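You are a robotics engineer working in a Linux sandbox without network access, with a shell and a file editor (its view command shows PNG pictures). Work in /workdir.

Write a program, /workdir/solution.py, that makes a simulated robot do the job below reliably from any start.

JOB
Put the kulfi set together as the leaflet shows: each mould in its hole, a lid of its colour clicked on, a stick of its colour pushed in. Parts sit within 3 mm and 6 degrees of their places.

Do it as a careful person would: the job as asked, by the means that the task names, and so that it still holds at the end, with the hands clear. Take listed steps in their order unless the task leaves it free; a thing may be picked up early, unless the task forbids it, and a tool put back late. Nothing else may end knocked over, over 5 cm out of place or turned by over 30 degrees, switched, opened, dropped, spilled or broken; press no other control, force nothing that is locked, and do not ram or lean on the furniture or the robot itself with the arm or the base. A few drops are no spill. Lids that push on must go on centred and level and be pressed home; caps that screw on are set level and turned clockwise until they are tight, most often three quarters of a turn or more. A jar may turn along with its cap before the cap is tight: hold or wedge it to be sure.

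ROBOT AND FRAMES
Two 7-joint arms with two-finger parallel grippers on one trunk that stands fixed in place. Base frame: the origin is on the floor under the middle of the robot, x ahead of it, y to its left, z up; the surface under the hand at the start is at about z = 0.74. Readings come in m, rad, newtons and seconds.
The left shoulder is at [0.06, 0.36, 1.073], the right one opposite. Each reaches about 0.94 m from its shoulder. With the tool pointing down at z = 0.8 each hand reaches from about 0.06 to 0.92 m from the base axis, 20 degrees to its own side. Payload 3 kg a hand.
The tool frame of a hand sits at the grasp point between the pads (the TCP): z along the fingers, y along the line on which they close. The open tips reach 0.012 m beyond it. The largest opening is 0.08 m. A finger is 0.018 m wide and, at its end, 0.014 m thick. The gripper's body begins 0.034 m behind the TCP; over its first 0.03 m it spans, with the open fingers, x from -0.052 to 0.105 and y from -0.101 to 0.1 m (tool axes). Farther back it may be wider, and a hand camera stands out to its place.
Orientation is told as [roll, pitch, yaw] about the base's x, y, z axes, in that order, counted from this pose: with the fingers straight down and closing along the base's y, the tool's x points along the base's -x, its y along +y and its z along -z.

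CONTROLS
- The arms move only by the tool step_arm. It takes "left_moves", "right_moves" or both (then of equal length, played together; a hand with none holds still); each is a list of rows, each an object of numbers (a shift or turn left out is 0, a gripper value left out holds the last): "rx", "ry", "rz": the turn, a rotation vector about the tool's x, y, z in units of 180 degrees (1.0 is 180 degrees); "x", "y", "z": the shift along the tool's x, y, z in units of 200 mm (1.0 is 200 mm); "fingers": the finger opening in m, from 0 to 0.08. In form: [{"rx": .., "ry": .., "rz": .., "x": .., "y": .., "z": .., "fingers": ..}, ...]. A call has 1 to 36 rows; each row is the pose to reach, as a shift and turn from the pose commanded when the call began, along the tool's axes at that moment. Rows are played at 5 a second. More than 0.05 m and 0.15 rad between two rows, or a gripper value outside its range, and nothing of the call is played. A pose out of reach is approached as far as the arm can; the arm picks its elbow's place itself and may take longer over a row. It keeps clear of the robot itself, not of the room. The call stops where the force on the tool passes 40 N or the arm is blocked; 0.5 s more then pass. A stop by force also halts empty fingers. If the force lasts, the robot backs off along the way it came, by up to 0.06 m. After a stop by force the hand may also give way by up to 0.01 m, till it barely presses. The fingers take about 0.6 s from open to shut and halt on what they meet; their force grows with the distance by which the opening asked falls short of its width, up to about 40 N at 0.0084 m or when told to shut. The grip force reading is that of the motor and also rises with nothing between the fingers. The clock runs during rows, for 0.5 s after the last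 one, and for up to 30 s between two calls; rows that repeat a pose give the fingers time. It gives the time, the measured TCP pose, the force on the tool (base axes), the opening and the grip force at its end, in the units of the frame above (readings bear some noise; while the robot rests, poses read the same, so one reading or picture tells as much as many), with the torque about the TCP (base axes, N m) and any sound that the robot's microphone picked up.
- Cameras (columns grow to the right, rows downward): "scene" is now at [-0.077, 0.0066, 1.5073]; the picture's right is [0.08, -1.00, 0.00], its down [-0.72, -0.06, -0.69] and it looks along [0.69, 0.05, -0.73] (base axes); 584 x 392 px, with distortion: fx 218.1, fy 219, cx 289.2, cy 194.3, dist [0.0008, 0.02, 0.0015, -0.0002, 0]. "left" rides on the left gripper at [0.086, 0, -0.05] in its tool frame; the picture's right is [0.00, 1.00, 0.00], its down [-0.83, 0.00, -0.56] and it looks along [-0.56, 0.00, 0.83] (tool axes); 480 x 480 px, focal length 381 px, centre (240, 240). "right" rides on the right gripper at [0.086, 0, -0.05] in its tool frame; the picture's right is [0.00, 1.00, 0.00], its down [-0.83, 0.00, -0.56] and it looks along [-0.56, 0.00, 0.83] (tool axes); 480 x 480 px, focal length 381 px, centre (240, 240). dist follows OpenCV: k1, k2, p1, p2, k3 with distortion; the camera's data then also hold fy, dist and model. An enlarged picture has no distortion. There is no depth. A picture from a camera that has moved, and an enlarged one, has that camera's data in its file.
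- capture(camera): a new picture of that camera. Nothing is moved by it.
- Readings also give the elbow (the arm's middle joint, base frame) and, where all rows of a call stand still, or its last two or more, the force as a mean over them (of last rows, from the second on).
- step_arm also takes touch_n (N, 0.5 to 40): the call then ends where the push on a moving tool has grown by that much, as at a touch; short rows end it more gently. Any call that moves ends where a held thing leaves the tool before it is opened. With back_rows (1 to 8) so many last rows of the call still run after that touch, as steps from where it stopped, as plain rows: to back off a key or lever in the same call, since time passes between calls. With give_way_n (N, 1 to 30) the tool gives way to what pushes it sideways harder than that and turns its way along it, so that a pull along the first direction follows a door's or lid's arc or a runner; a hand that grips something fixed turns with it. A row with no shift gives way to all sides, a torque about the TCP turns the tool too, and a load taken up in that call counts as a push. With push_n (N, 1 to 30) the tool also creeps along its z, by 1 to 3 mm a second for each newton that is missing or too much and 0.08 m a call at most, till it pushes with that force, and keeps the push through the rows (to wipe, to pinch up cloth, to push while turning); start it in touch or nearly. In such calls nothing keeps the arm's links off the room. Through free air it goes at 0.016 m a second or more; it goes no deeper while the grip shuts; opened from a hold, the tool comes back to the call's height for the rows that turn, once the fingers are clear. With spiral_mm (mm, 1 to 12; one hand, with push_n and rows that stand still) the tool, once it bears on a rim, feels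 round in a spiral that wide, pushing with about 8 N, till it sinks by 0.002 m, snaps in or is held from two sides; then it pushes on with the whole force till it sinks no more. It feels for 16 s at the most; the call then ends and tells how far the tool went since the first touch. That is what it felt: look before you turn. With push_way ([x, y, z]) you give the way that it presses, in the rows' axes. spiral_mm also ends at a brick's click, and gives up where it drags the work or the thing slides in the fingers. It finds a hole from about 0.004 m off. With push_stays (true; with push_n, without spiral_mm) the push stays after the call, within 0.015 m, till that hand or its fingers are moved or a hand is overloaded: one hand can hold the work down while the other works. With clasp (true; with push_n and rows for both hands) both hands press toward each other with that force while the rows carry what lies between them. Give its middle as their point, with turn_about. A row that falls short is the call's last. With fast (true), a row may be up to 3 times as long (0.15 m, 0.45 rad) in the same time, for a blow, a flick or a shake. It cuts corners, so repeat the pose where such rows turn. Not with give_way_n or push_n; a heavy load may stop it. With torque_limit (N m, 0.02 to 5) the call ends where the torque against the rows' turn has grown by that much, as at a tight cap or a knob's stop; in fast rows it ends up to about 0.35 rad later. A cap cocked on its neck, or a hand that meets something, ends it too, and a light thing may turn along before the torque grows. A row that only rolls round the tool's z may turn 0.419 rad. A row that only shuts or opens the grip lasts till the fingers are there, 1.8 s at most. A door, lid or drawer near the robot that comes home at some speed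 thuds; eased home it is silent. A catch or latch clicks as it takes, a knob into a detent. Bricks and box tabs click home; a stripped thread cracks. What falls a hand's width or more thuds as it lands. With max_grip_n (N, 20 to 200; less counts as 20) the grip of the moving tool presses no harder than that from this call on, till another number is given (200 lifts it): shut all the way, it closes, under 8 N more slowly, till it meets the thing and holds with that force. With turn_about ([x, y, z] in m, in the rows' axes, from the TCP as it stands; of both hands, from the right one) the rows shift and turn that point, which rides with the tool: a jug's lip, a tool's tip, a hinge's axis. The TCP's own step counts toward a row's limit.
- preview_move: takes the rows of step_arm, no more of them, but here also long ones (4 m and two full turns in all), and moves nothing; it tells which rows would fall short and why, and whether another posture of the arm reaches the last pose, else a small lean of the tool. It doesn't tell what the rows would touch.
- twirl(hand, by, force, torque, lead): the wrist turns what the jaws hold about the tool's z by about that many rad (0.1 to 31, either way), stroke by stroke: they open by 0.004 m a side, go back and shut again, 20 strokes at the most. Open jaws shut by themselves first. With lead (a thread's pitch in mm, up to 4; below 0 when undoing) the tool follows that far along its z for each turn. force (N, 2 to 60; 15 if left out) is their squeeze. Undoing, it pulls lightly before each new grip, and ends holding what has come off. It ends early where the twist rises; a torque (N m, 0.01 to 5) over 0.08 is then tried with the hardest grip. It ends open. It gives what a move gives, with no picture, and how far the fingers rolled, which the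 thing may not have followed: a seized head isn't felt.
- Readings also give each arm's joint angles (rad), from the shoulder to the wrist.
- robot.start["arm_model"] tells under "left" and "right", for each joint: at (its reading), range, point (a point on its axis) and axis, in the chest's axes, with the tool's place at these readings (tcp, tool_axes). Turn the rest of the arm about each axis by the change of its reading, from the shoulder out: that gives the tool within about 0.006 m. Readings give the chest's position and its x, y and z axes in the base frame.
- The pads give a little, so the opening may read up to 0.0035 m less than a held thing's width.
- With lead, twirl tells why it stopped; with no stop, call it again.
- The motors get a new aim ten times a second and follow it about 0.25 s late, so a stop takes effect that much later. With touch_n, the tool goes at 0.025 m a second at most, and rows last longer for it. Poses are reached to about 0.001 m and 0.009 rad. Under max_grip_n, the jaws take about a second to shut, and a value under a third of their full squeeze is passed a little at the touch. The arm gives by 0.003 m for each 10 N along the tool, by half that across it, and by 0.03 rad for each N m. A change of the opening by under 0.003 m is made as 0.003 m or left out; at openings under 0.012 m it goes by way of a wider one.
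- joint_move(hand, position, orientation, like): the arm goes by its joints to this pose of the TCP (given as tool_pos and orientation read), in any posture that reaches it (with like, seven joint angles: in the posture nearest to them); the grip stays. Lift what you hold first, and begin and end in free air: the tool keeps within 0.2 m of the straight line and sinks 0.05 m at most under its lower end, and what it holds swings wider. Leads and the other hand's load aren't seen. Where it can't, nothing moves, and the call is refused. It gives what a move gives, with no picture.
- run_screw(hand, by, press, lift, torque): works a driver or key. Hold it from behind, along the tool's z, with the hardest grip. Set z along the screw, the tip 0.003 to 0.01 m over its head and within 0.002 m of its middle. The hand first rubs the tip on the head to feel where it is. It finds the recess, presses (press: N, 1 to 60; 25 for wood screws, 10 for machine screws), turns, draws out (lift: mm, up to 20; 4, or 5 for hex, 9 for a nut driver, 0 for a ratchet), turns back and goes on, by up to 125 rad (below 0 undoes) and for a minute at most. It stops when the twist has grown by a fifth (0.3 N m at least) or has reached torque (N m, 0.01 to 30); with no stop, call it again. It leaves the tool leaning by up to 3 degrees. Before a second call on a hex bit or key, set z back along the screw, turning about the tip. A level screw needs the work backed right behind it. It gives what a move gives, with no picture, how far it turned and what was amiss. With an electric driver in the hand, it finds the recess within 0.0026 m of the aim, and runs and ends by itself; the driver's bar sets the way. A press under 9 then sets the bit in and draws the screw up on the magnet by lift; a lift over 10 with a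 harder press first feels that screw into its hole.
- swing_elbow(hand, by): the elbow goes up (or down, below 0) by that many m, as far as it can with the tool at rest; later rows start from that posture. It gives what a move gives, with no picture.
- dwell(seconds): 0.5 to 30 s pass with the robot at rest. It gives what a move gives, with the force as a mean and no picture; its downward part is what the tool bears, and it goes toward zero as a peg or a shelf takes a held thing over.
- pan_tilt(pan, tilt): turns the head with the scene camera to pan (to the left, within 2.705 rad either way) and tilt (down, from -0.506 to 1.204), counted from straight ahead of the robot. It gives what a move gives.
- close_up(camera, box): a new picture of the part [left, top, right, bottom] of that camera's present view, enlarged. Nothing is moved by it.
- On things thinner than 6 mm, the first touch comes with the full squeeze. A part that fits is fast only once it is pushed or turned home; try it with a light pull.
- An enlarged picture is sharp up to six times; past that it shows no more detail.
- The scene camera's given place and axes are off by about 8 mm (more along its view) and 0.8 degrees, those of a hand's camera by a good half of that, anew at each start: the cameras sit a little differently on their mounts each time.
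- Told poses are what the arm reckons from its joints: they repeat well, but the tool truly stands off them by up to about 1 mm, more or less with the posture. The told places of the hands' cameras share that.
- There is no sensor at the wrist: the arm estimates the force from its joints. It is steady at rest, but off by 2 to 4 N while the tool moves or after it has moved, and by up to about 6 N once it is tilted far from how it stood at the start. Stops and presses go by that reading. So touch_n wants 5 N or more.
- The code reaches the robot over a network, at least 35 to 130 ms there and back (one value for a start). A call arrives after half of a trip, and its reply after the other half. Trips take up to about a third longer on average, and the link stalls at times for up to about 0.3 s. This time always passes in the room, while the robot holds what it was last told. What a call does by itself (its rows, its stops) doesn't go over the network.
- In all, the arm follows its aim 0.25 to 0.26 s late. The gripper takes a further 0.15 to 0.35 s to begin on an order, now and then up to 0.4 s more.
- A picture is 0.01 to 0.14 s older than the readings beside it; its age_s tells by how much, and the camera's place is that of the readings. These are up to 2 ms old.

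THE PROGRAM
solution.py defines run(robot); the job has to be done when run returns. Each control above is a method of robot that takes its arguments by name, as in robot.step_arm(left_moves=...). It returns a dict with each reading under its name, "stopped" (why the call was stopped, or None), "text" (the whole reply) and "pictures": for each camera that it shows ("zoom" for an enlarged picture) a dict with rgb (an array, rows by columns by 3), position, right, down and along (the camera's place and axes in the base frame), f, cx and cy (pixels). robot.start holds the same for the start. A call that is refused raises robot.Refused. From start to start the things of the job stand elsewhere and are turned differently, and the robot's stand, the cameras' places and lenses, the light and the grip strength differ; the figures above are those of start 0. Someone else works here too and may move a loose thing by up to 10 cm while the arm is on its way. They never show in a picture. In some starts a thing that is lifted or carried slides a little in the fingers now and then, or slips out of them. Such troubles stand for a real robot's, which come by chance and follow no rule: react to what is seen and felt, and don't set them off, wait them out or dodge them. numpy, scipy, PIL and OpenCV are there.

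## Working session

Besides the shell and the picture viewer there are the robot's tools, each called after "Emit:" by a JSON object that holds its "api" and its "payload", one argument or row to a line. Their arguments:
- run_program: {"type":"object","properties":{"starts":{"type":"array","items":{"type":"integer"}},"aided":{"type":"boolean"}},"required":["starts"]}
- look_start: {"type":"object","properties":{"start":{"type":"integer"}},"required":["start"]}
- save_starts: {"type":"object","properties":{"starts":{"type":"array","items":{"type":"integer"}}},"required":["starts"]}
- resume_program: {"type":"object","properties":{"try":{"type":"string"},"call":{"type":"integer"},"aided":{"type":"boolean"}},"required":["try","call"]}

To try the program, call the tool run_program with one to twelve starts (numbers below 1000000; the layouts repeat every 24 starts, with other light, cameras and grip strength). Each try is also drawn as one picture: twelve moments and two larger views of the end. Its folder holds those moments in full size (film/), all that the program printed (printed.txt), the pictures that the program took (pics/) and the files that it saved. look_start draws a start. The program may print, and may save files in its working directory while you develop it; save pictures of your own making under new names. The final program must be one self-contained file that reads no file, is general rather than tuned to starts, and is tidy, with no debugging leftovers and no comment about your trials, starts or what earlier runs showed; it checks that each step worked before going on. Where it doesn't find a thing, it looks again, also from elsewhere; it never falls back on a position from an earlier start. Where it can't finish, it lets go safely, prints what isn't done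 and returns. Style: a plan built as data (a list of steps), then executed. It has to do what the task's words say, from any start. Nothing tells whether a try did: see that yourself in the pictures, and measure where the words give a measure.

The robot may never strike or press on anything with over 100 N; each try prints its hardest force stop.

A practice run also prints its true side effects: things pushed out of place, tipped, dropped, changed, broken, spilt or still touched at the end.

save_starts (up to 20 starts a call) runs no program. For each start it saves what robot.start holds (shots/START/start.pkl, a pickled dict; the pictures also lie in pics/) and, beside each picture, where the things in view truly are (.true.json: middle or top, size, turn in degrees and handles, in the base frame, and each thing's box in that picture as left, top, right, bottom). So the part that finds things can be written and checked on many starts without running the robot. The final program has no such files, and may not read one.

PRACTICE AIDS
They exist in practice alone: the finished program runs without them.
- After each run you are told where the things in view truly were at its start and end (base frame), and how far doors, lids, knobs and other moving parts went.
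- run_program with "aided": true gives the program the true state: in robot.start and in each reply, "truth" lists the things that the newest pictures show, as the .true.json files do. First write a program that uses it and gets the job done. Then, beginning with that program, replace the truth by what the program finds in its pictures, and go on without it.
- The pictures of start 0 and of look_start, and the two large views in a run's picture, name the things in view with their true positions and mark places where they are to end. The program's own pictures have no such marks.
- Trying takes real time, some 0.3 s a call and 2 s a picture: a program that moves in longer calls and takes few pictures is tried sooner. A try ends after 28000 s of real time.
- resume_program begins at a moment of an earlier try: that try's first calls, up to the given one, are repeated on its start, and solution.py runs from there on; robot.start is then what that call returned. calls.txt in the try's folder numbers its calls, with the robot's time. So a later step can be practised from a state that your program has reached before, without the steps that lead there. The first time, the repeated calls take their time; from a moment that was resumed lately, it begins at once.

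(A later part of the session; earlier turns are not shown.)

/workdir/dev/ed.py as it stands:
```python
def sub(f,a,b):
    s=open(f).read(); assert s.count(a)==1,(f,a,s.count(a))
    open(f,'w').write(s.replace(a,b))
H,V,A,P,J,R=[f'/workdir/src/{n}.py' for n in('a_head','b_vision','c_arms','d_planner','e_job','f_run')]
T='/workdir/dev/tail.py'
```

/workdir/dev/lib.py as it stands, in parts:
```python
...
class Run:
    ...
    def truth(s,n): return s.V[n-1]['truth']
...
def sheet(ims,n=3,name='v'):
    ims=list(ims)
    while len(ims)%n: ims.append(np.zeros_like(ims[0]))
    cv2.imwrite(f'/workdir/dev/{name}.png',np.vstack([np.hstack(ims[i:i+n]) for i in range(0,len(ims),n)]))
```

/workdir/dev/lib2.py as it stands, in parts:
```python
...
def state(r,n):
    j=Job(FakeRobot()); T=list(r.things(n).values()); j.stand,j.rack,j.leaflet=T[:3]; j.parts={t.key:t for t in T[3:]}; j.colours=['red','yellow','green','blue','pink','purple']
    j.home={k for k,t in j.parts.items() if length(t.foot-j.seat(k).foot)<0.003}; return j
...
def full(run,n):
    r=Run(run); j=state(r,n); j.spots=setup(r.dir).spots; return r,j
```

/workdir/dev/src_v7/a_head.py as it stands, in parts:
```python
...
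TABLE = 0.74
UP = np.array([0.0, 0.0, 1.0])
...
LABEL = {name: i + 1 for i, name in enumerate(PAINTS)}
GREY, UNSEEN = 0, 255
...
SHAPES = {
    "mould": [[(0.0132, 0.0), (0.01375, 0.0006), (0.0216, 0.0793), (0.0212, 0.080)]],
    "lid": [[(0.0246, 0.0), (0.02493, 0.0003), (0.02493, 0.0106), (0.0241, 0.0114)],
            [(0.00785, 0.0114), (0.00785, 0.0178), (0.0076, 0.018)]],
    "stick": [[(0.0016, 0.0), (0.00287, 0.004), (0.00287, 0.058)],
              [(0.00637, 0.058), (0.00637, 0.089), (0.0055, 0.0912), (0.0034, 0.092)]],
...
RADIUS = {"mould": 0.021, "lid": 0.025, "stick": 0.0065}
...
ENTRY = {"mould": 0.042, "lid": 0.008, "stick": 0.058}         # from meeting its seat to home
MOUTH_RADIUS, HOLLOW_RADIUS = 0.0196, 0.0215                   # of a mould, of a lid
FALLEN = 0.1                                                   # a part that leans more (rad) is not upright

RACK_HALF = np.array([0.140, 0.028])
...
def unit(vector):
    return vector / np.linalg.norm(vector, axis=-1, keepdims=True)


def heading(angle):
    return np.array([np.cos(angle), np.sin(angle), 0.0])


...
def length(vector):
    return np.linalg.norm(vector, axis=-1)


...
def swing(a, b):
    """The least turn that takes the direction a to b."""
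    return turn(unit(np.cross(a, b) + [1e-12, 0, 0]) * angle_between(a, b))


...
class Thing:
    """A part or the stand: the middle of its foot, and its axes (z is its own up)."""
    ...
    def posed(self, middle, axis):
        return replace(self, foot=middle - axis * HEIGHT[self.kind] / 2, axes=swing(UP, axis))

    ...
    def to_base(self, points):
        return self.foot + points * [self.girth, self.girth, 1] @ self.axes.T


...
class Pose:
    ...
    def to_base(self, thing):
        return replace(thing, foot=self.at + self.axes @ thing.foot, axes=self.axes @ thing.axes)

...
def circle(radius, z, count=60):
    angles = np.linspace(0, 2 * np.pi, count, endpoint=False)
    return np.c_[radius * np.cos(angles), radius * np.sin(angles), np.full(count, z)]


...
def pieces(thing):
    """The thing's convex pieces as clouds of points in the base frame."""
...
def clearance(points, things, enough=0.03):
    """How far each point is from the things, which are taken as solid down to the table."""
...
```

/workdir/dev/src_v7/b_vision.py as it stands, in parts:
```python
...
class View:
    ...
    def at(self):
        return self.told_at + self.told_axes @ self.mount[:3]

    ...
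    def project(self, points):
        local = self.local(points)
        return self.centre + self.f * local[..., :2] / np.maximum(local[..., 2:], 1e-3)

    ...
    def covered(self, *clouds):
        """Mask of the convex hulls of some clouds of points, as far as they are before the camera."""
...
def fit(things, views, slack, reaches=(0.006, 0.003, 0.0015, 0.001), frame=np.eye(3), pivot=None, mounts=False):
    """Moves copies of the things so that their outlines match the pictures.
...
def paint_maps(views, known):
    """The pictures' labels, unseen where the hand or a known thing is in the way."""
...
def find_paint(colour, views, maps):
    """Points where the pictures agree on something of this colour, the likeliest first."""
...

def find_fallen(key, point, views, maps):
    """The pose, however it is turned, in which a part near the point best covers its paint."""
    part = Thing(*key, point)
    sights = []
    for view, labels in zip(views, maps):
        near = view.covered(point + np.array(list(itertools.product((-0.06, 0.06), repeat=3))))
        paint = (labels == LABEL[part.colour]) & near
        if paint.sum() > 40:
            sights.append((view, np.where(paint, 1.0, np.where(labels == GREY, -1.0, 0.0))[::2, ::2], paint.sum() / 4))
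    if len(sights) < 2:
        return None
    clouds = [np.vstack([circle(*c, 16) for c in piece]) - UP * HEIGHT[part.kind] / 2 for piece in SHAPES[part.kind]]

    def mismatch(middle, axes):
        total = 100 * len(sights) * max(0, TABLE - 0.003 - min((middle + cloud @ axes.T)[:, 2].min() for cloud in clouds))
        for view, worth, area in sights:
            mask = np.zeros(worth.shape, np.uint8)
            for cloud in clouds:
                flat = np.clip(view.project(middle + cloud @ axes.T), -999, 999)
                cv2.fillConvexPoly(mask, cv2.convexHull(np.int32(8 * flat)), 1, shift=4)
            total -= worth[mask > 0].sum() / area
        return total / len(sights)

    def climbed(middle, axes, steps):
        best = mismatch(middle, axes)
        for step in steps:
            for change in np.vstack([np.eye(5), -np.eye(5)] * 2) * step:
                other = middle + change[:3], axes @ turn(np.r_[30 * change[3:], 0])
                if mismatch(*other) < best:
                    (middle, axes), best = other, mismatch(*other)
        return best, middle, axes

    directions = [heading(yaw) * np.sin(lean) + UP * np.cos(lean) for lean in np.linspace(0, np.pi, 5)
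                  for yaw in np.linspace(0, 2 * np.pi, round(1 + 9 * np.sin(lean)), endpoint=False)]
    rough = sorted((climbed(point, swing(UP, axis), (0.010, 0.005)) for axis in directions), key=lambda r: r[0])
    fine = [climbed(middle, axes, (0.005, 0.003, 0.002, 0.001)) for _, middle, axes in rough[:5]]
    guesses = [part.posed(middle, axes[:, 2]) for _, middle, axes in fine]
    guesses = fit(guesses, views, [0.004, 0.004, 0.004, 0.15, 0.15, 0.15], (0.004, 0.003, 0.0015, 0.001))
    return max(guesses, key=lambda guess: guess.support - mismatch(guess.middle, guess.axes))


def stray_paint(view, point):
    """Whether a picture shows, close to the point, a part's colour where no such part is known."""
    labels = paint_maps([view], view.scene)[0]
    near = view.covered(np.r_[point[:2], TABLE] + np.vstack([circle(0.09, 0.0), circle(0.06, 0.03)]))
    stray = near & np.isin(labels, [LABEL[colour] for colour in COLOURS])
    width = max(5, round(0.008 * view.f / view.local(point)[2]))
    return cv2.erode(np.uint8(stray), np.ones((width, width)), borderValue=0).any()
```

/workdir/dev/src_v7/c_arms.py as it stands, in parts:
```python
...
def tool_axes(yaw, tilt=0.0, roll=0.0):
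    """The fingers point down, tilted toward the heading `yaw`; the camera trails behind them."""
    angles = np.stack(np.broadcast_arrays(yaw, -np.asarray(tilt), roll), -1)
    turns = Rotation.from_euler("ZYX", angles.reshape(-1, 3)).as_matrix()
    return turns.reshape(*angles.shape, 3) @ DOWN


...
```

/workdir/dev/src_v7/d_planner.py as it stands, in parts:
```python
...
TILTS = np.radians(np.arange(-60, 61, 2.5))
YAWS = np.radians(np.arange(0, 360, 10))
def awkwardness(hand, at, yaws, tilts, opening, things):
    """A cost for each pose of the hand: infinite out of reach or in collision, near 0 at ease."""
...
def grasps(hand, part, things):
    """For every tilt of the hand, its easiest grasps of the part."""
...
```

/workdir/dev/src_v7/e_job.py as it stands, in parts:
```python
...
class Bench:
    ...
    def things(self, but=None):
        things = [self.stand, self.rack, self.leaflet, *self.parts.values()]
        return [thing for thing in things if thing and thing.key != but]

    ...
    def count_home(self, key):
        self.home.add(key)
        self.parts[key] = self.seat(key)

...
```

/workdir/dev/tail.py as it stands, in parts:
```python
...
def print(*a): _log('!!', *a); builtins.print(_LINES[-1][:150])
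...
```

View /workdir/dev/v.png

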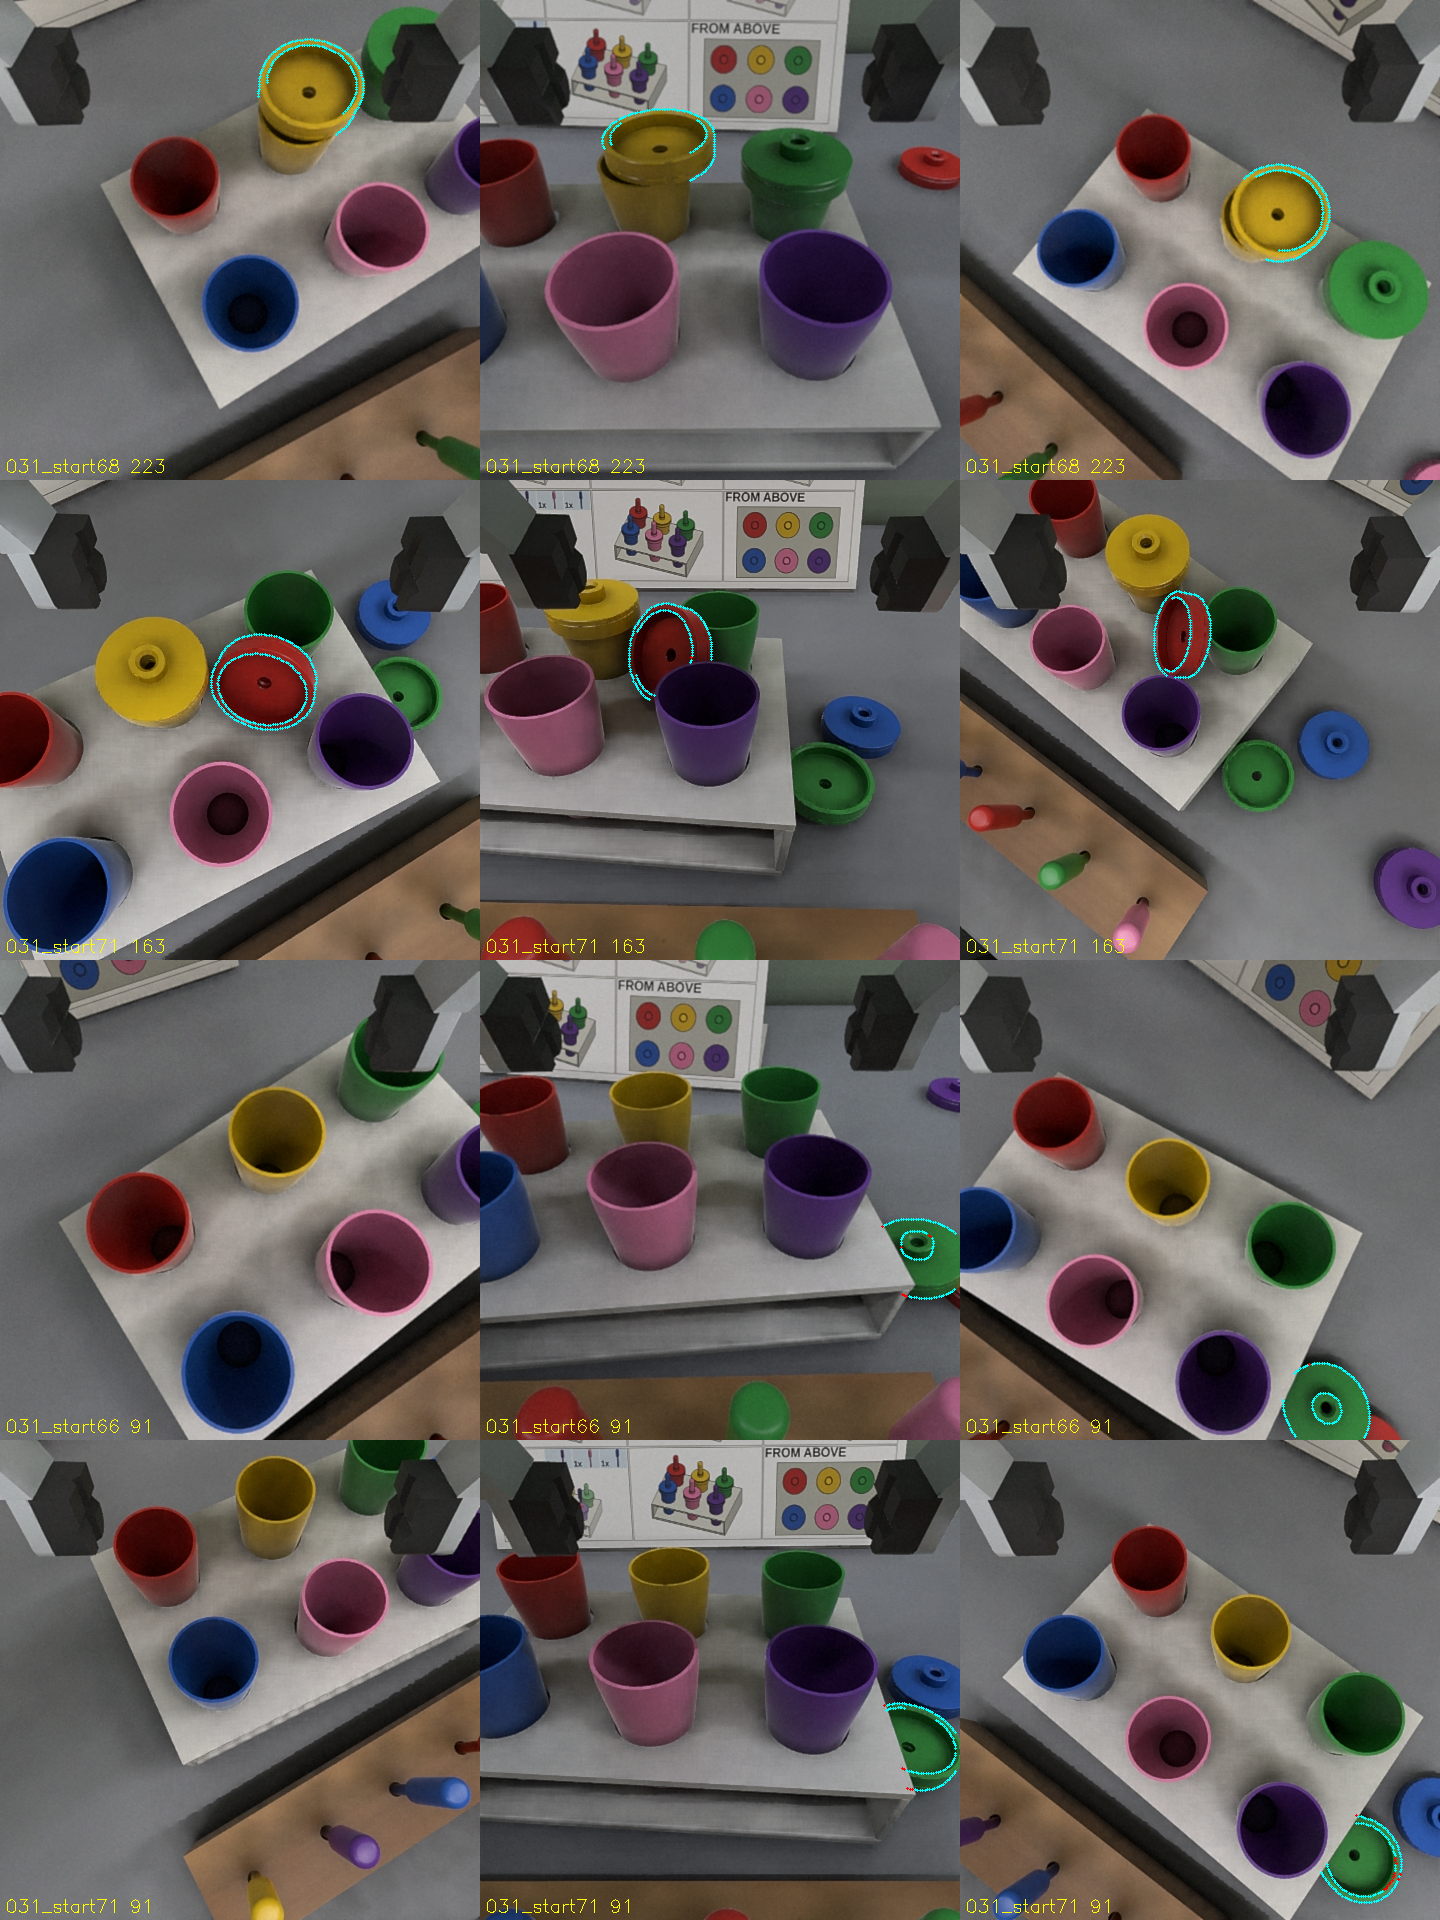

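```bash
cd /workdir; grep -h -c SEARCH runs/0[23]*/log.txt | paste -sd' '; grep "SEARCH" runs/02[3-9]*/log.txt runs/03*/log.txt | grep -v None$ | sed 's/array//; s/runs.//; s/.log.txt//' | cut -c1-190 | head -70
```

```text
0 0 0 0 0 0 0 0 0 0 0 0 0 0 0 0 0 0 0 0 0 0 0 1 0 0 0 0 0 0 0 0 0 2 1 0 12 1 11 11 1 1 0 1 11 0 0 1 0
026_start40:[185s p47] !! SEARCH ('lid', 'green') ('sup 0.85 lean 0', ([ 530.8, -334.9,  756.2]), 'err[-0.2 -0.9  7.2]', 180)
030_start48:[829s p191] !! SEARCH ('stick', 'purple') ('sup 0.43 lean 44', ([541.2, 129.5, 720.7]), 'err[  5.2 -10.5 -26.3]', 90)
030_start48:[1116s p269] !! SEARCH ('stick', 'purple') ('sup 0.45 lean 55', ([539.9, 133.9, 725.5]), 'err[  3.9  -6.1 -21.5]', 90)
030_start51:[335s p77] !! SEARCH ('mould', 'pink') ('sup 0.96 lean 85', ([ 669.2, -142.3,  758. ]), 'err[-0.8 -1.3  1. ]', 84)
030_start55:[324s p77] !! SEARCH ('mould', 'pink') ('sup 0.97 lean 0', ([606.1,  54.5, 830.2]), 'err[-0.9  1.5  0.2]', 0)
030_start55:[831s p190] !! SEARCH ('stick', 'blue') ('sup 0.75 lean 90', ([525.4, 101.5, 786.5]), 'err[ 5.4 -5.5 -0.5]', 90)
030_start56:[813s p184] !! SEARCH ('stick', 'blue') ('sup 0.98 lean 90', ([831.8, 409.3, 746.5]), 'err[ 0.8 -0.7 -0.5]', 90)
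030_start57:[875s p199] !! SEARCH ('stick', 'pink') ('sup 0.85 lean 86', ([547.6,   4.4, 785.5]), 'err[0.6 2.4 0.5]', 86)
030_start62:[794s p184] !! SEARCH ('stick', 'blue') ('sup 0.97 lean 94', ([552. ,  61.5, 789.9]), 'err[ 1.  -1.5 -0.1]', 94)
030_start63:[713s p163] !! SEARCH ('stick', 'yellow') ('sup 0.97 lean 91', ([685.6, -56.5, 797. ]), 'err[0.6 0.5 0. ]', 90)
031_start65:[519s p113] !! SEARCH ('lid', 'green') ('sup 0.85 lean 15', ([615.1, -21.7, 755.2]), 'err[-0.9  1.3  0.2]', 15)
031_start67:[666s p147] !! SEARCH ('lid', 'pink') ('sup 0.87 lean 61', ([599.1, -85.9, 765.2]), '', None)
031_start68:[931s p223] !! SEARCH ('lid', 'yellow') ('sup 0.63 lean 159', ([720.7,   3. , 827.5]), 'err[ 0.7  1.  -2.5]', 180)
031_start71:[723s p163] !! SEARCH ('lid', 'red') ('sup 0.68 lean 148', ([722.4, -41.6, 810.9]), 'err[ 0.4  0.4 -1.1]', 120)
```

```bash
cd /workdir; cat > dev/e1.py <<'E'
exec(open('/workdir/dev/ed.py').read())
s=open(V).read()
a=s.index('def find_fallen'); b=s.index('def stray_paint')
s=s[:a]+'''def find_fallen(key, point, views, maps):
    """The pose, however it is turned, in which a part near the point best covers its paint."""
    part = Thing(*key, point)
    sights = []
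    for view, labels in zip(views, maps):
        near = view.covered(point + np.array(list(itertools.product((-0.06, 0.06), repeat=3))))
        paint = (labels == LABEL[part.colour]) & near
        if paint.sum() > 40:
            worth = np.where(paint, 1.0, np.where(labels == GREY, -1.0, 0.0))
            sights.append((view, 4 * worth[::2, ::2] / paint.sum()))
    if len(sights) < 2:
        return None
    clouds = [np.vstack([circle(*c, 16) for c in piece]) for piece in SHAPES[part.kind]]

    def cover(guess):
        placed = [guess.to_base(cloud) for cloud in clouds]
        total = 0
        for view, worth in sights:
            mask = np.zeros(worth.shape, np.uint8)
            for cloud in placed:
                flat = np.clip(view.project(cloud), -999, 999)
                cv2.fillConvexPoly(mask, cv2.convexHull(np.int32(8 * flat)), 1, shift=4)
            total += worth[mask > 0].sum()
        return total / len(sights) - 100 * max(0, TABLE - 0.003 - np.vstack(placed)[:, 2].min())

    def climbed(guess, steps):
        best = cover(guess)
        for step in steps:
            for _ in range(6):
                start = guess
                for change in np.vstack([np.eye(5), -np.eye(5)]) * step:
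                    other = part.posed(guess.middle + change[:3], unit(guess.axes @ np.r_[30 * change[3:], 1]))
                    score = cover(other)
                    if score > best:
                        guess, best = other, score
                if guess is start:
                    break
        return guess

    axes = [heading(yaw) * np.sin(lean) + UP * np.cos(lean) for lean in np.linspace(0, np.pi, 5)
            for yaw in np.linspace(0, 2 * np.pi, round(1 + 9 * np.sin(lean)), endpoint=False)]
    rough = sorted((climbed(part.posed(point, axis), (0.010, 0.005)) for axis in axes), key=cover)
    guesses = [climbed(guess, (0.003, 0.002, 0.001)) for guess in rough[-5:]]
    if part.kind == "lid":   # its plate looks the same from both sides
        guesses += [replace(lid, foot=lid.at(LID_PLATE), axes=swing(UP, -lid.axis)) for lid in guesses]
    guesses = fit(guesses, views, [0.004, 0.004, 0.004, 0.15, 0.15, 0.15], (0.004, 0.003, 0.0015, 0.001))
    return max(guesses, key=lambda guess: guess.support + cover(guess))


'''+s[b:]
open(V,'w').write(s)
sub(H,'''MOUTH_RADIUS, HOLLOW_RADIUS = 0.0196, 0.0215                   # of a mould, of a lid
''','''MOUTH_RADIUS, HOLLOW_RADIUS = 0.0196, 0.0215                   # of a mould, of a lid
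LID_PLATE = 0.0114                                             # the height of a lid without its boss
''')
E
python dev/e1.py; cat > dev/t52.py <<'E'
exec(open('/workdir/dev/lib2.py').read())
import re
def cases(pat):
  for f in sorted(sum([glob.glob(f'/workdir/runs/{p}*/log.txt') for p in pat],[])):
    far=None; cnt=0
    for l in open(f):
        m=re.match(r'\[\d+s p(\d+)\] (.*)',l)
        if m[2].startswith('FIND ALL'): far=int(m[1])
        q=re.match(r"!! SEARCH \('(\w+)', '(\w+)'\)",m[2])
        if q and cnt<2: cnt+=1; yield f.split('/')[3],far,int(m[1]),(q[1],q[2]),m[2]
for run,a,n,key,l in cases(sys.argv[1:]):
    r=Run(run); j=state(r,a); j.parts.pop(key,None); name=f'{key[1]} {key[0]}'
    if run=='031_start68':
        if key[0]=='mould': continue
        j.count_home(('mould','yellow'))
    far=[r.view(k) for k in range(a-11,a+1)]; close=[r.view(k) for k in range(n-5,n+1)]
    t=next((r.truth(k).get(name) for k in range(n-5,n+1) if r.truth(k).get(name)),None)
    P=find_paint(key[1],far,paint_maps(far,j.things()))
    if not P: print(run,n,name,'no paint'); continue
    p=min(P,key=lambda p:length(p-t['centre'])) if t else P[0]
    for v in close: v.scene=j.things()
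    t0=time.time(); q=find_fallen(key,p,close,paint_maps(close,j.things()))
    print(run,n,name,q and ('sup %.2f lean %.0f'%(q.support,np.degrees(q.lean)),t and ((q.middle-t['centre'])*1e3,t.get('tilt'))),'%.0fs'%(time.time()-t0),flush=True)
E
python dev/t52.py 026 030 031
```

```text
026_start40 47 green lid ('sup 0.97 lean 179', (array([-0.15, -0.91,  0.13]), 180)) 4s
030_start48 191 purple stick ('sup 0.97 lean 89', (array([ 1.09, -0.12, -1.15]), 90)) 2s
030_start48 269 purple stick ('sup 0.91 lean 91', (array([ 1.03, -0.11, -0.48]), 90)) 2s
030_start51 77 pink mould ('sup 0.96 lean 84', (array([-0.8 , -1.28,  0.93]), 84)) 2s
030_start55 77 pink mould ('sup 0.97 lean 0', (array([-0.93,  0.55,  0.18]), 0)) 3s
030_start55 190 blue stick ('sup 0.98 lean 89', (array([-0.71,  0.98, -0.69]), 90)) 2s
030_start56 184 blue stick ('sup 0.98 lean 90', (array([ 0.72, -0.72, -0.5 ]), 90)) 2s
030_start57 199 pink stick ('sup 0.97 lean 86', (array([0.57, 2.37, 0.56]), 86)) 2s
030_start57 307 purple stick ('sup 0.00 lean 128', (array([ 36.,  50., -42.]), 0)) 1s
030_start62 184 blue stick ('sup 0.98 lean 94', (array([ 1.09, -1.42, -0.08]), 94)) 2s
030_start62 196 pink stick no paint
030_start63 163 yellow stick ('sup 0.98 lean 91', (array([0.53, 0.48, 0.1 ]), 90)) 2s
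031_start65 113 green lid ('sup 0.98 lean 15', (array([-0.95,  1.37,  0.18]), 15)) 4s
031_start67 147 pink lid ('sup 0.93 lean 61', None) 4s
031_start68 181 yellow lid ('sup 0.98 lean 179', (array([ 2.47, -0.93, -0.49]), 180)) 5s
031_start71 163 red lid ('sup 0.69 lean 152', (array([-0.43,  1.49, -0.03]), 120)) 5s
```

```bash
cd /workdir; cat > dev/t53.py <<'E'
exec(open('/workdir/dev/lib2.py').read())
r=Run('031_start71'); j=state(r,151); key=('lid','red'); close=[r.view(k) for k in range(158,164)]
M=paint_maps(close,j.things()); q=Thing(*key,UP).posed(np.array([722.56,-42.55,812.42])/1e3,unit(np.array([.6,-.6,-.52])))
ims=[]
for v,m in zip(close,M):
    im=np.zeros((480,480,3),np.uint8); im[m==GREY]=90; im[m==LABEL['red']]=(0,0,255); im[m==UNSEEN]=(90,0,0)
    c=cv2.findContours(np.uint8(v.covered(*pieces(q))),0,1)[0]; cv2.drawContours(im,c,-1,(255,255,0),1); ims.append(im[::-1,::-1])
sheet(ims)
E
python dev/t53.py
```

```text
(no output)
```

View /workdir/dev/v.png

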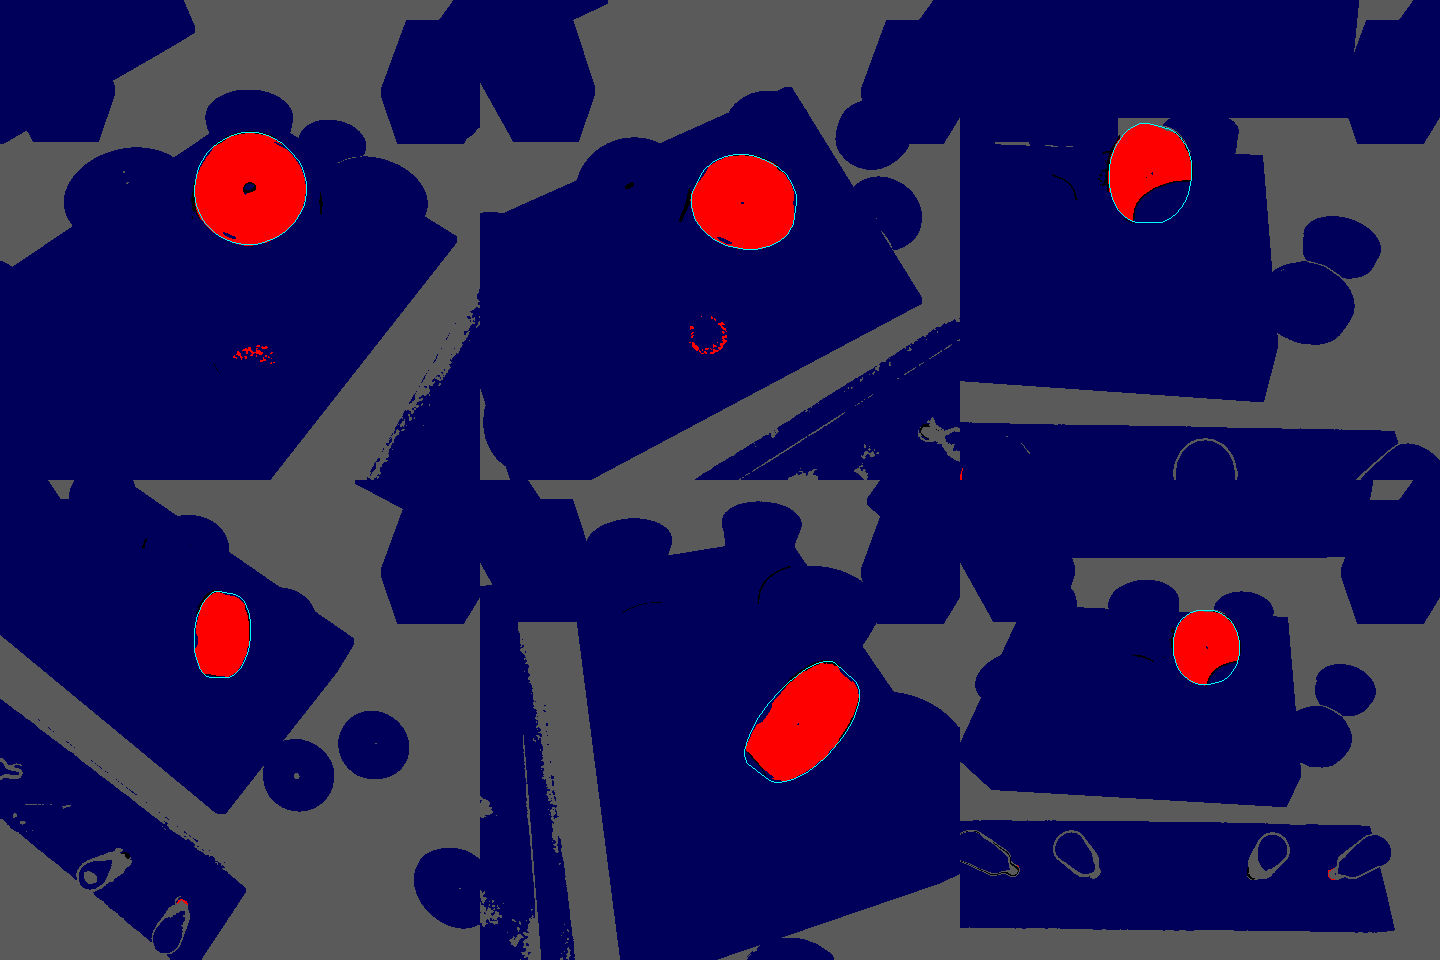

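```bash
cd /workdir; cat > dev/e1.py <<'E'
exec(open('/workdir/dev/ed.py').read())
sub(V,'''        near = view.covered(point + np.array(list(itertools.product((-0.06, 0.06), repeat=3))))
        paint = (labels == LABEL[part.colour]) & near
        if paint.sum() > 40:
            worth = np.where(paint, 1.0, np.where(labels == GREY, -1.0, 0.0))
''','''        near = view.covered(point + np.array(list(itertools.product((-0.06, 0.06), repeat=3))))
        paint = (labels == LABEL[part.colour]) & near
        if paint.sum() > 40:
            worth = np.select([paint, labels == GREY, view.labels == LABEL[part.colour]], [1, -1, 0], -0.25)
''')
E
python dev/e1.py; python dev/t52.py 026 030 031
```

```text
026_start40 47 green lid ('sup 0.97 lean 179', (array([-0.15, -0.91,  0.13]), 180)) 4s
030_start48 191 purple stick ('sup 0.97 lean 89', (array([ 1.09, -0.12, -1.15]), 90)) 2s
030_start48 269 purple stick ('sup 0.94 lean 89', (array([ 1.14, -0.21, -1.31]), 90)) 2s
030_start51 77 pink mould ('sup 0.96 lean 84', (array([-0.8 , -1.28,  0.93]), 84)) 2s
030_start55 77 pink mould ('sup 0.97 lean 0', (array([-0.92,  0.56,  0.19]), 0)) 3s
030_start55 190 blue stick ('sup 0.99 lean 90', (array([-0.24,  0.33, -0.5 ]), 90)) 2s
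030_start56 184 blue stick ('sup 0.98 lean 90', (array([ 0.72, -0.72, -0.5 ]), 90)) 2s
030_start57 199 pink stick ('sup 0.98 lean 86', (array([0.58, 2.37, 0.55]), 86)) 2s
030_start57 307 purple stick ('sup 0.03 lean 50', (array([117., -36., -57.]), 0)) 2s
030_start62 184 blue stick ('sup 0.98 lean 94', (array([ 1.09, -1.42, -0.08]), 94)) 2s
030_start62 196 pink stick no paint
030_start63 163 yellow stick ('sup 0.98 lean 91', (array([0.53, 0.47, 0.09]), 90)) 2s
031_start65 113 green lid ('sup 0.98 lean 16', (array([-1.04,  1.39,  0.24]), 15)) 4s
031_start67 147 pink lid ('sup 0.93 lean 61', None) 4s
031_start68 181 yellow lid ('sup 0.98 lean 179', (array([ 2.43, -0.92, -0.42]), 180)) 5s
031_start71 163 red lid ('sup 0.98 lean 121', (array([ 0.55, -0.55,  0.44]), 120)) 5s
```

```bash
cd /workdir; cat > dev/t54.py <<'E'
exec(open('/workdir/dev/lib2.py').read())
def fingertip_poses(hand, tips, things):
    """For every tilt, the easiest pose with the shut fingertips on the point."""
    found=[]
    for tilt in TILTS[::2]:
        axes = tool_axes(YAWS, tilt)
        at = tips - axes @ [0.009 * np.sign(round(tilt, 2)), 0, 0.012]
        costs = awkwardness(hand, at, YAWS, tilt, 0.0, things)
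        for k in np.argsort(costs)[:3]:
            if np.isfinite(costs[k]): found.append((costs[k],hand,at[k],YAWS[k],tilt))
    return found
def plan_drag(part,hands,things):
    cloud=np.vstack(pieces(part)); R=RADIUS[part.kind]
    steps=np.arange(0,0.16,0.015)
    ways=[]
    for a in YAWS:
        room=clearance(part.middle*[1,1,0]+steps[:,None]*heading(a),things,0.1)
        ok=np.cumprod(room>=np.minimum(room[0]+0.4*steps,R-0.002)).sum()
        if ok>1: ways.append((a,room[:ok]))
    starts=[]
    for off in circle(0.016,0,7).tolist()+[[0,0,0]]:
        p=part.middle+off; p[2]=TABLE+0.011
        starts+=[(*s,np.round(off,3)) for h in hands for s in fingertip_poses(h,p,things)]
    starts.sort(key=lambda s:s[0]); print('starts',len(starts),'ways',len(ways),[(round(s[0],1),s[1].side,round(np.degrees(s[3])),round(np.degrees(s[4])),s[5]) for s in starts[:3]])
    best=[]
    for c,h,at,yaw,tilt,off in starts[:40]:
        for a,room in ways:
            n=len(room); C=np.maximum.accumulate(awkwardness(h,at+steps[:n,None]*heading(a),np.full(n,yaw),tilt,0.0,things))
            m=C-100*room; k=m.argmin(); best.append((m[k],C[k],room[k],steps[k],np.degrees(a),h.side,np.degrees(yaw),np.degrees(tilt),off))
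    best.sort(key=lambda b:b[0]); print(best[:2]); return best
for run,n,key in(('031_start65',114,('lid','green')),('031_start67',148,('lid','pink'))):
    r,j=full(run,n); t0=time.time(); print(run,j.parts[key].middle,j.stand.foot,np.degrees(j.stand.yaw),j.rack.foot,np.degrees(j.rack.yaw)); plan_drag(j.parts[key],j.hands,j.things(but=key)); print(time.time()-t0)
E
python dev/t54.py
```

```text
031_start65 [ 0.62 -0.02  0.76] [0.7  0.   0.74] -97.71220791130794 [ 0.49 -0.03  0.74] 92.0
starts 34 ways 13 [(np.float64(1.1), 'right', 170, -30, array([-0.01,  0.01,  0.  ])), (np.float64(1.1), 'left', 170, -30, array([-0.01,  0.01,  0.  ])), (np.float64(1.2), 'right', 170, -25, array([-0.01,  0.01,  0.  ]))]
[(np.float64(-1.9333203822989091), np.float64(1.6830362281953888), np.float64(0.03616356610494298), np.float64(0.06), np.float64(110.0), 'right', np.float64(180.0), np.float64(-25.0), array([-0.01,  0.01,  0.  ])), (np.float64(-1.9257424876491207), np.float64(1.6906141228451772), np.float64(0.03616356610494298), np.float64(0.06), np.float64(110.0), 'left', np.float64(180.0), np.float64(-25.0), array([-0.01,  0.01,  0.  ]))]
12.103425741195679
031_start67 [ 0.6  -0.09  0.77] [0.65 0.03 0.74] -105.28630546490385 [0.52 0.05 0.74] 86.0
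starts 59 ways 16 [(np.float64(0.3), 'right', 90, 20, array([-0.  , -0.02,  0.  ])), (np.float64(0.4), 'right', 90, 25, array([-0.  , -0.02,  0.  ])), (np.float64(0.6), 'right', 90, 30, array([-0.  , -0.02,  0.  ]))]
[(np.float64(-9.663450648455438), np.float64(0.33654935154456156), np.float64(0.1), np.float64(0.135), np.float64(230.0), 'right', np.float64(90.0), np.float64(20.0), array([-0.  , -0.02,  0.  ])), (np.float64(-9.663450648455438), np.float64(0.33654935154456156), np.float64(0.1), np.float64(0.15), np.float64(239.99999999999997), 'right', np.float64(90.0), np.float64(20.0), array([-0.  , -0.02,  0.  ]))]
14.52312970161438
```

```bash
cd /workdir; cat > dev/t55.py <<'E'
exec(open('/workdir/dev/lib2.py').read())
import matplotlib; matplotlib.use('Agg'); import matplotlib.pyplot as plt
fig,A=plt.subplots(2,2,figsize=(14,14))
for ax,(run,n) in zip(A.ravel(),(('031_start65',114),('031_start67',148),('031_start70',119),('031_start72',109))):
    r=Run(run); j=state(r,n); T=[t for t in j.things() if t.kind!='lid' or t.key in j.home]
    for t in T:
        if t.kind!='leaflet':
            P=np.vstack(pieces(t))[:,:2]; H=cv2.convexHull(np.float32(P))[:,0]; ax.fill(-H[:,1],H[:,0],color='grey',alpha=.4)
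    for x in np.arange(0.44,0.82,0.02):
        for y in np.arange(-0.24,0.2,0.025):
            p=np.array([x,y,TABLE]); c=clearance(p[None],T,0.1)[0]
            if 0.024<c<0.07:
                G=[g for h in j.hands for g in grasps(h,Thing('lid','red',p),T)]; m=min([g.cost for g in G],default=np.inf)
                ax.plot(-y,x,'o',color='r' if m==np.inf else 'y' if m>2 else 'g')
    ax.set_aspect('equal'); ax.set_title(run)
plt.tight_layout(); plt.savefig('/workdir/dev/v.png',dpi=75)
E
time python dev/t55.py
```

```text
Traceback (most recent call last):
  File "/workdir/dev/t55.py", line 2, in <module>
    import matplotlib; matplotlib.use('Agg'); import matplotlib.pyplot as plt
    ^^^^^^^^^^^^^^^^^
ModuleNotFoundError: No module named 'matplotlib'

real	0m0.420s
user	0m0.515s
sys	0m0.074s
```

View /workdir/dev/v.png

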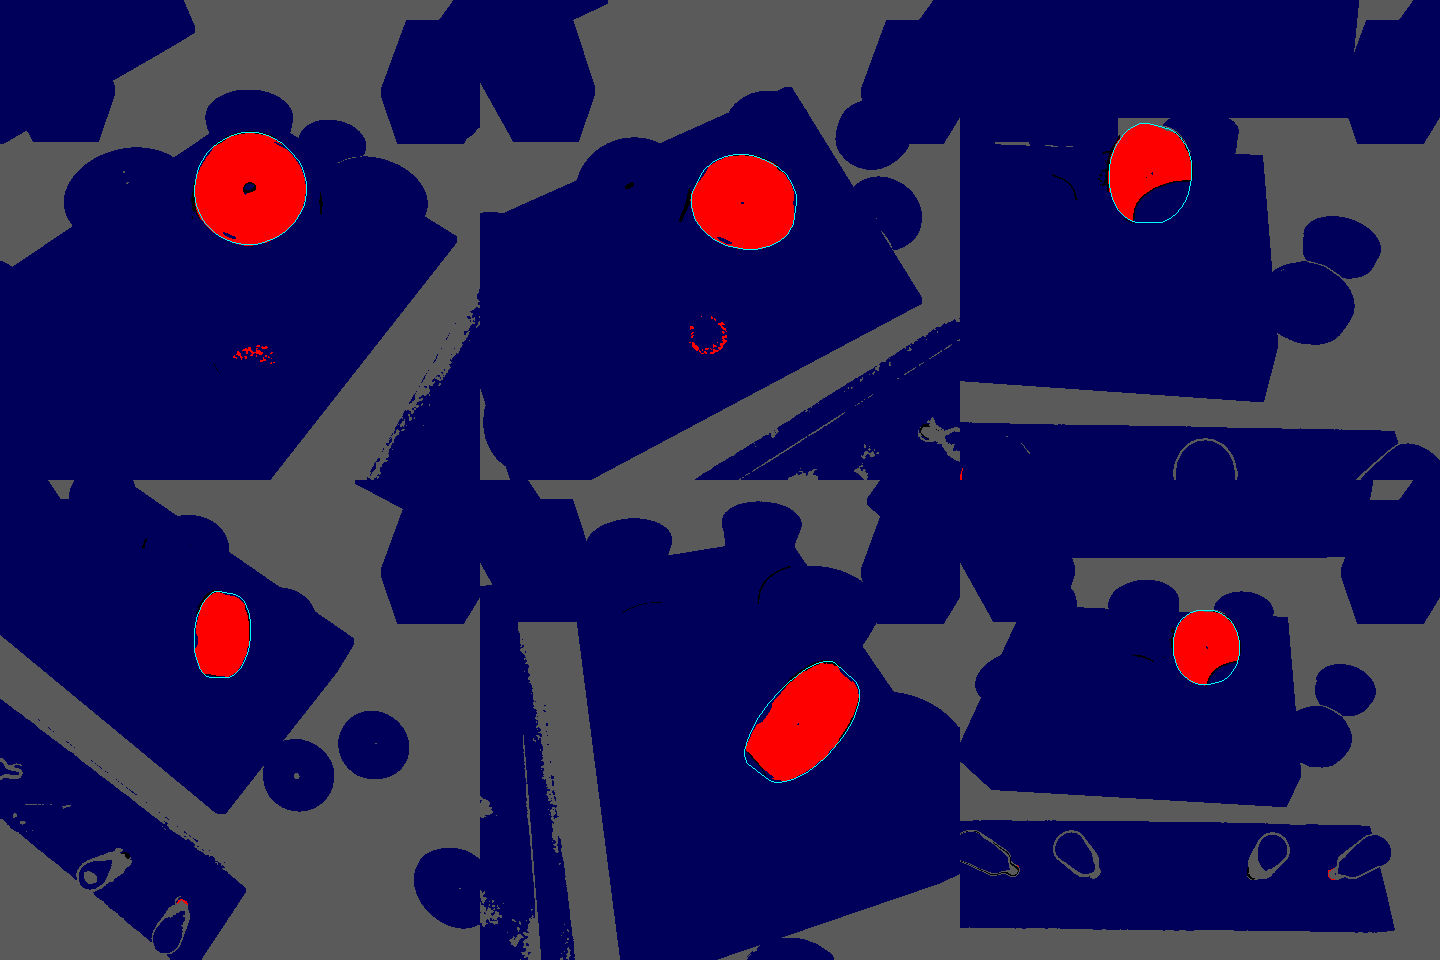

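```bash
cd /workdir; cat > dev/t55.py <<'E'
exec(open('/workdir/dev/lib2.py').read())
px=lambda P:np.int32(np.c_[(0.24-P[:,1])*1200,(0.87-P[:,0])*1200])
ims=[]
for run,n in (('031_start65',114),('031_start67',148),('031_start70',119),('031_start72',109)):
    r=Run(run); j=state(r,n); T=[t for t in j.things() if t.kind!='lid' or t.key in j.home]; im=np.full((560,620,3),255,np.uint8)
    for t in T:
        cv2.polylines(im,[cv2.convexHull(px(np.vstack(pieces(t))))],True,(90,90,90),1)
    for x in np.arange(0.44,0.82,0.02):
        for y in np.arange(-0.24,0.2,0.025):
            p=np.array([x,y,TABLE]); c=clearance(p[None],T,0.1)[0]
            if 0.024<c<0.07:
                G=[g for h in j.hands for g in grasps(h,Thing('lid','red',p),T)]; m=min([g.cost for g in G],default=np.inf)
                cv2.circle(im,tuple(px(p[None])[0]),5,(0,0,255) if m==np.inf else (0,200,230) if m>2 else (0,160,0),-1)
    ims.append(im)
sheet(ims,2)
E
time python dev/t55.py
```

```text
real	2m44.824s
user	2m39.796s
sys	0m4.208s
```

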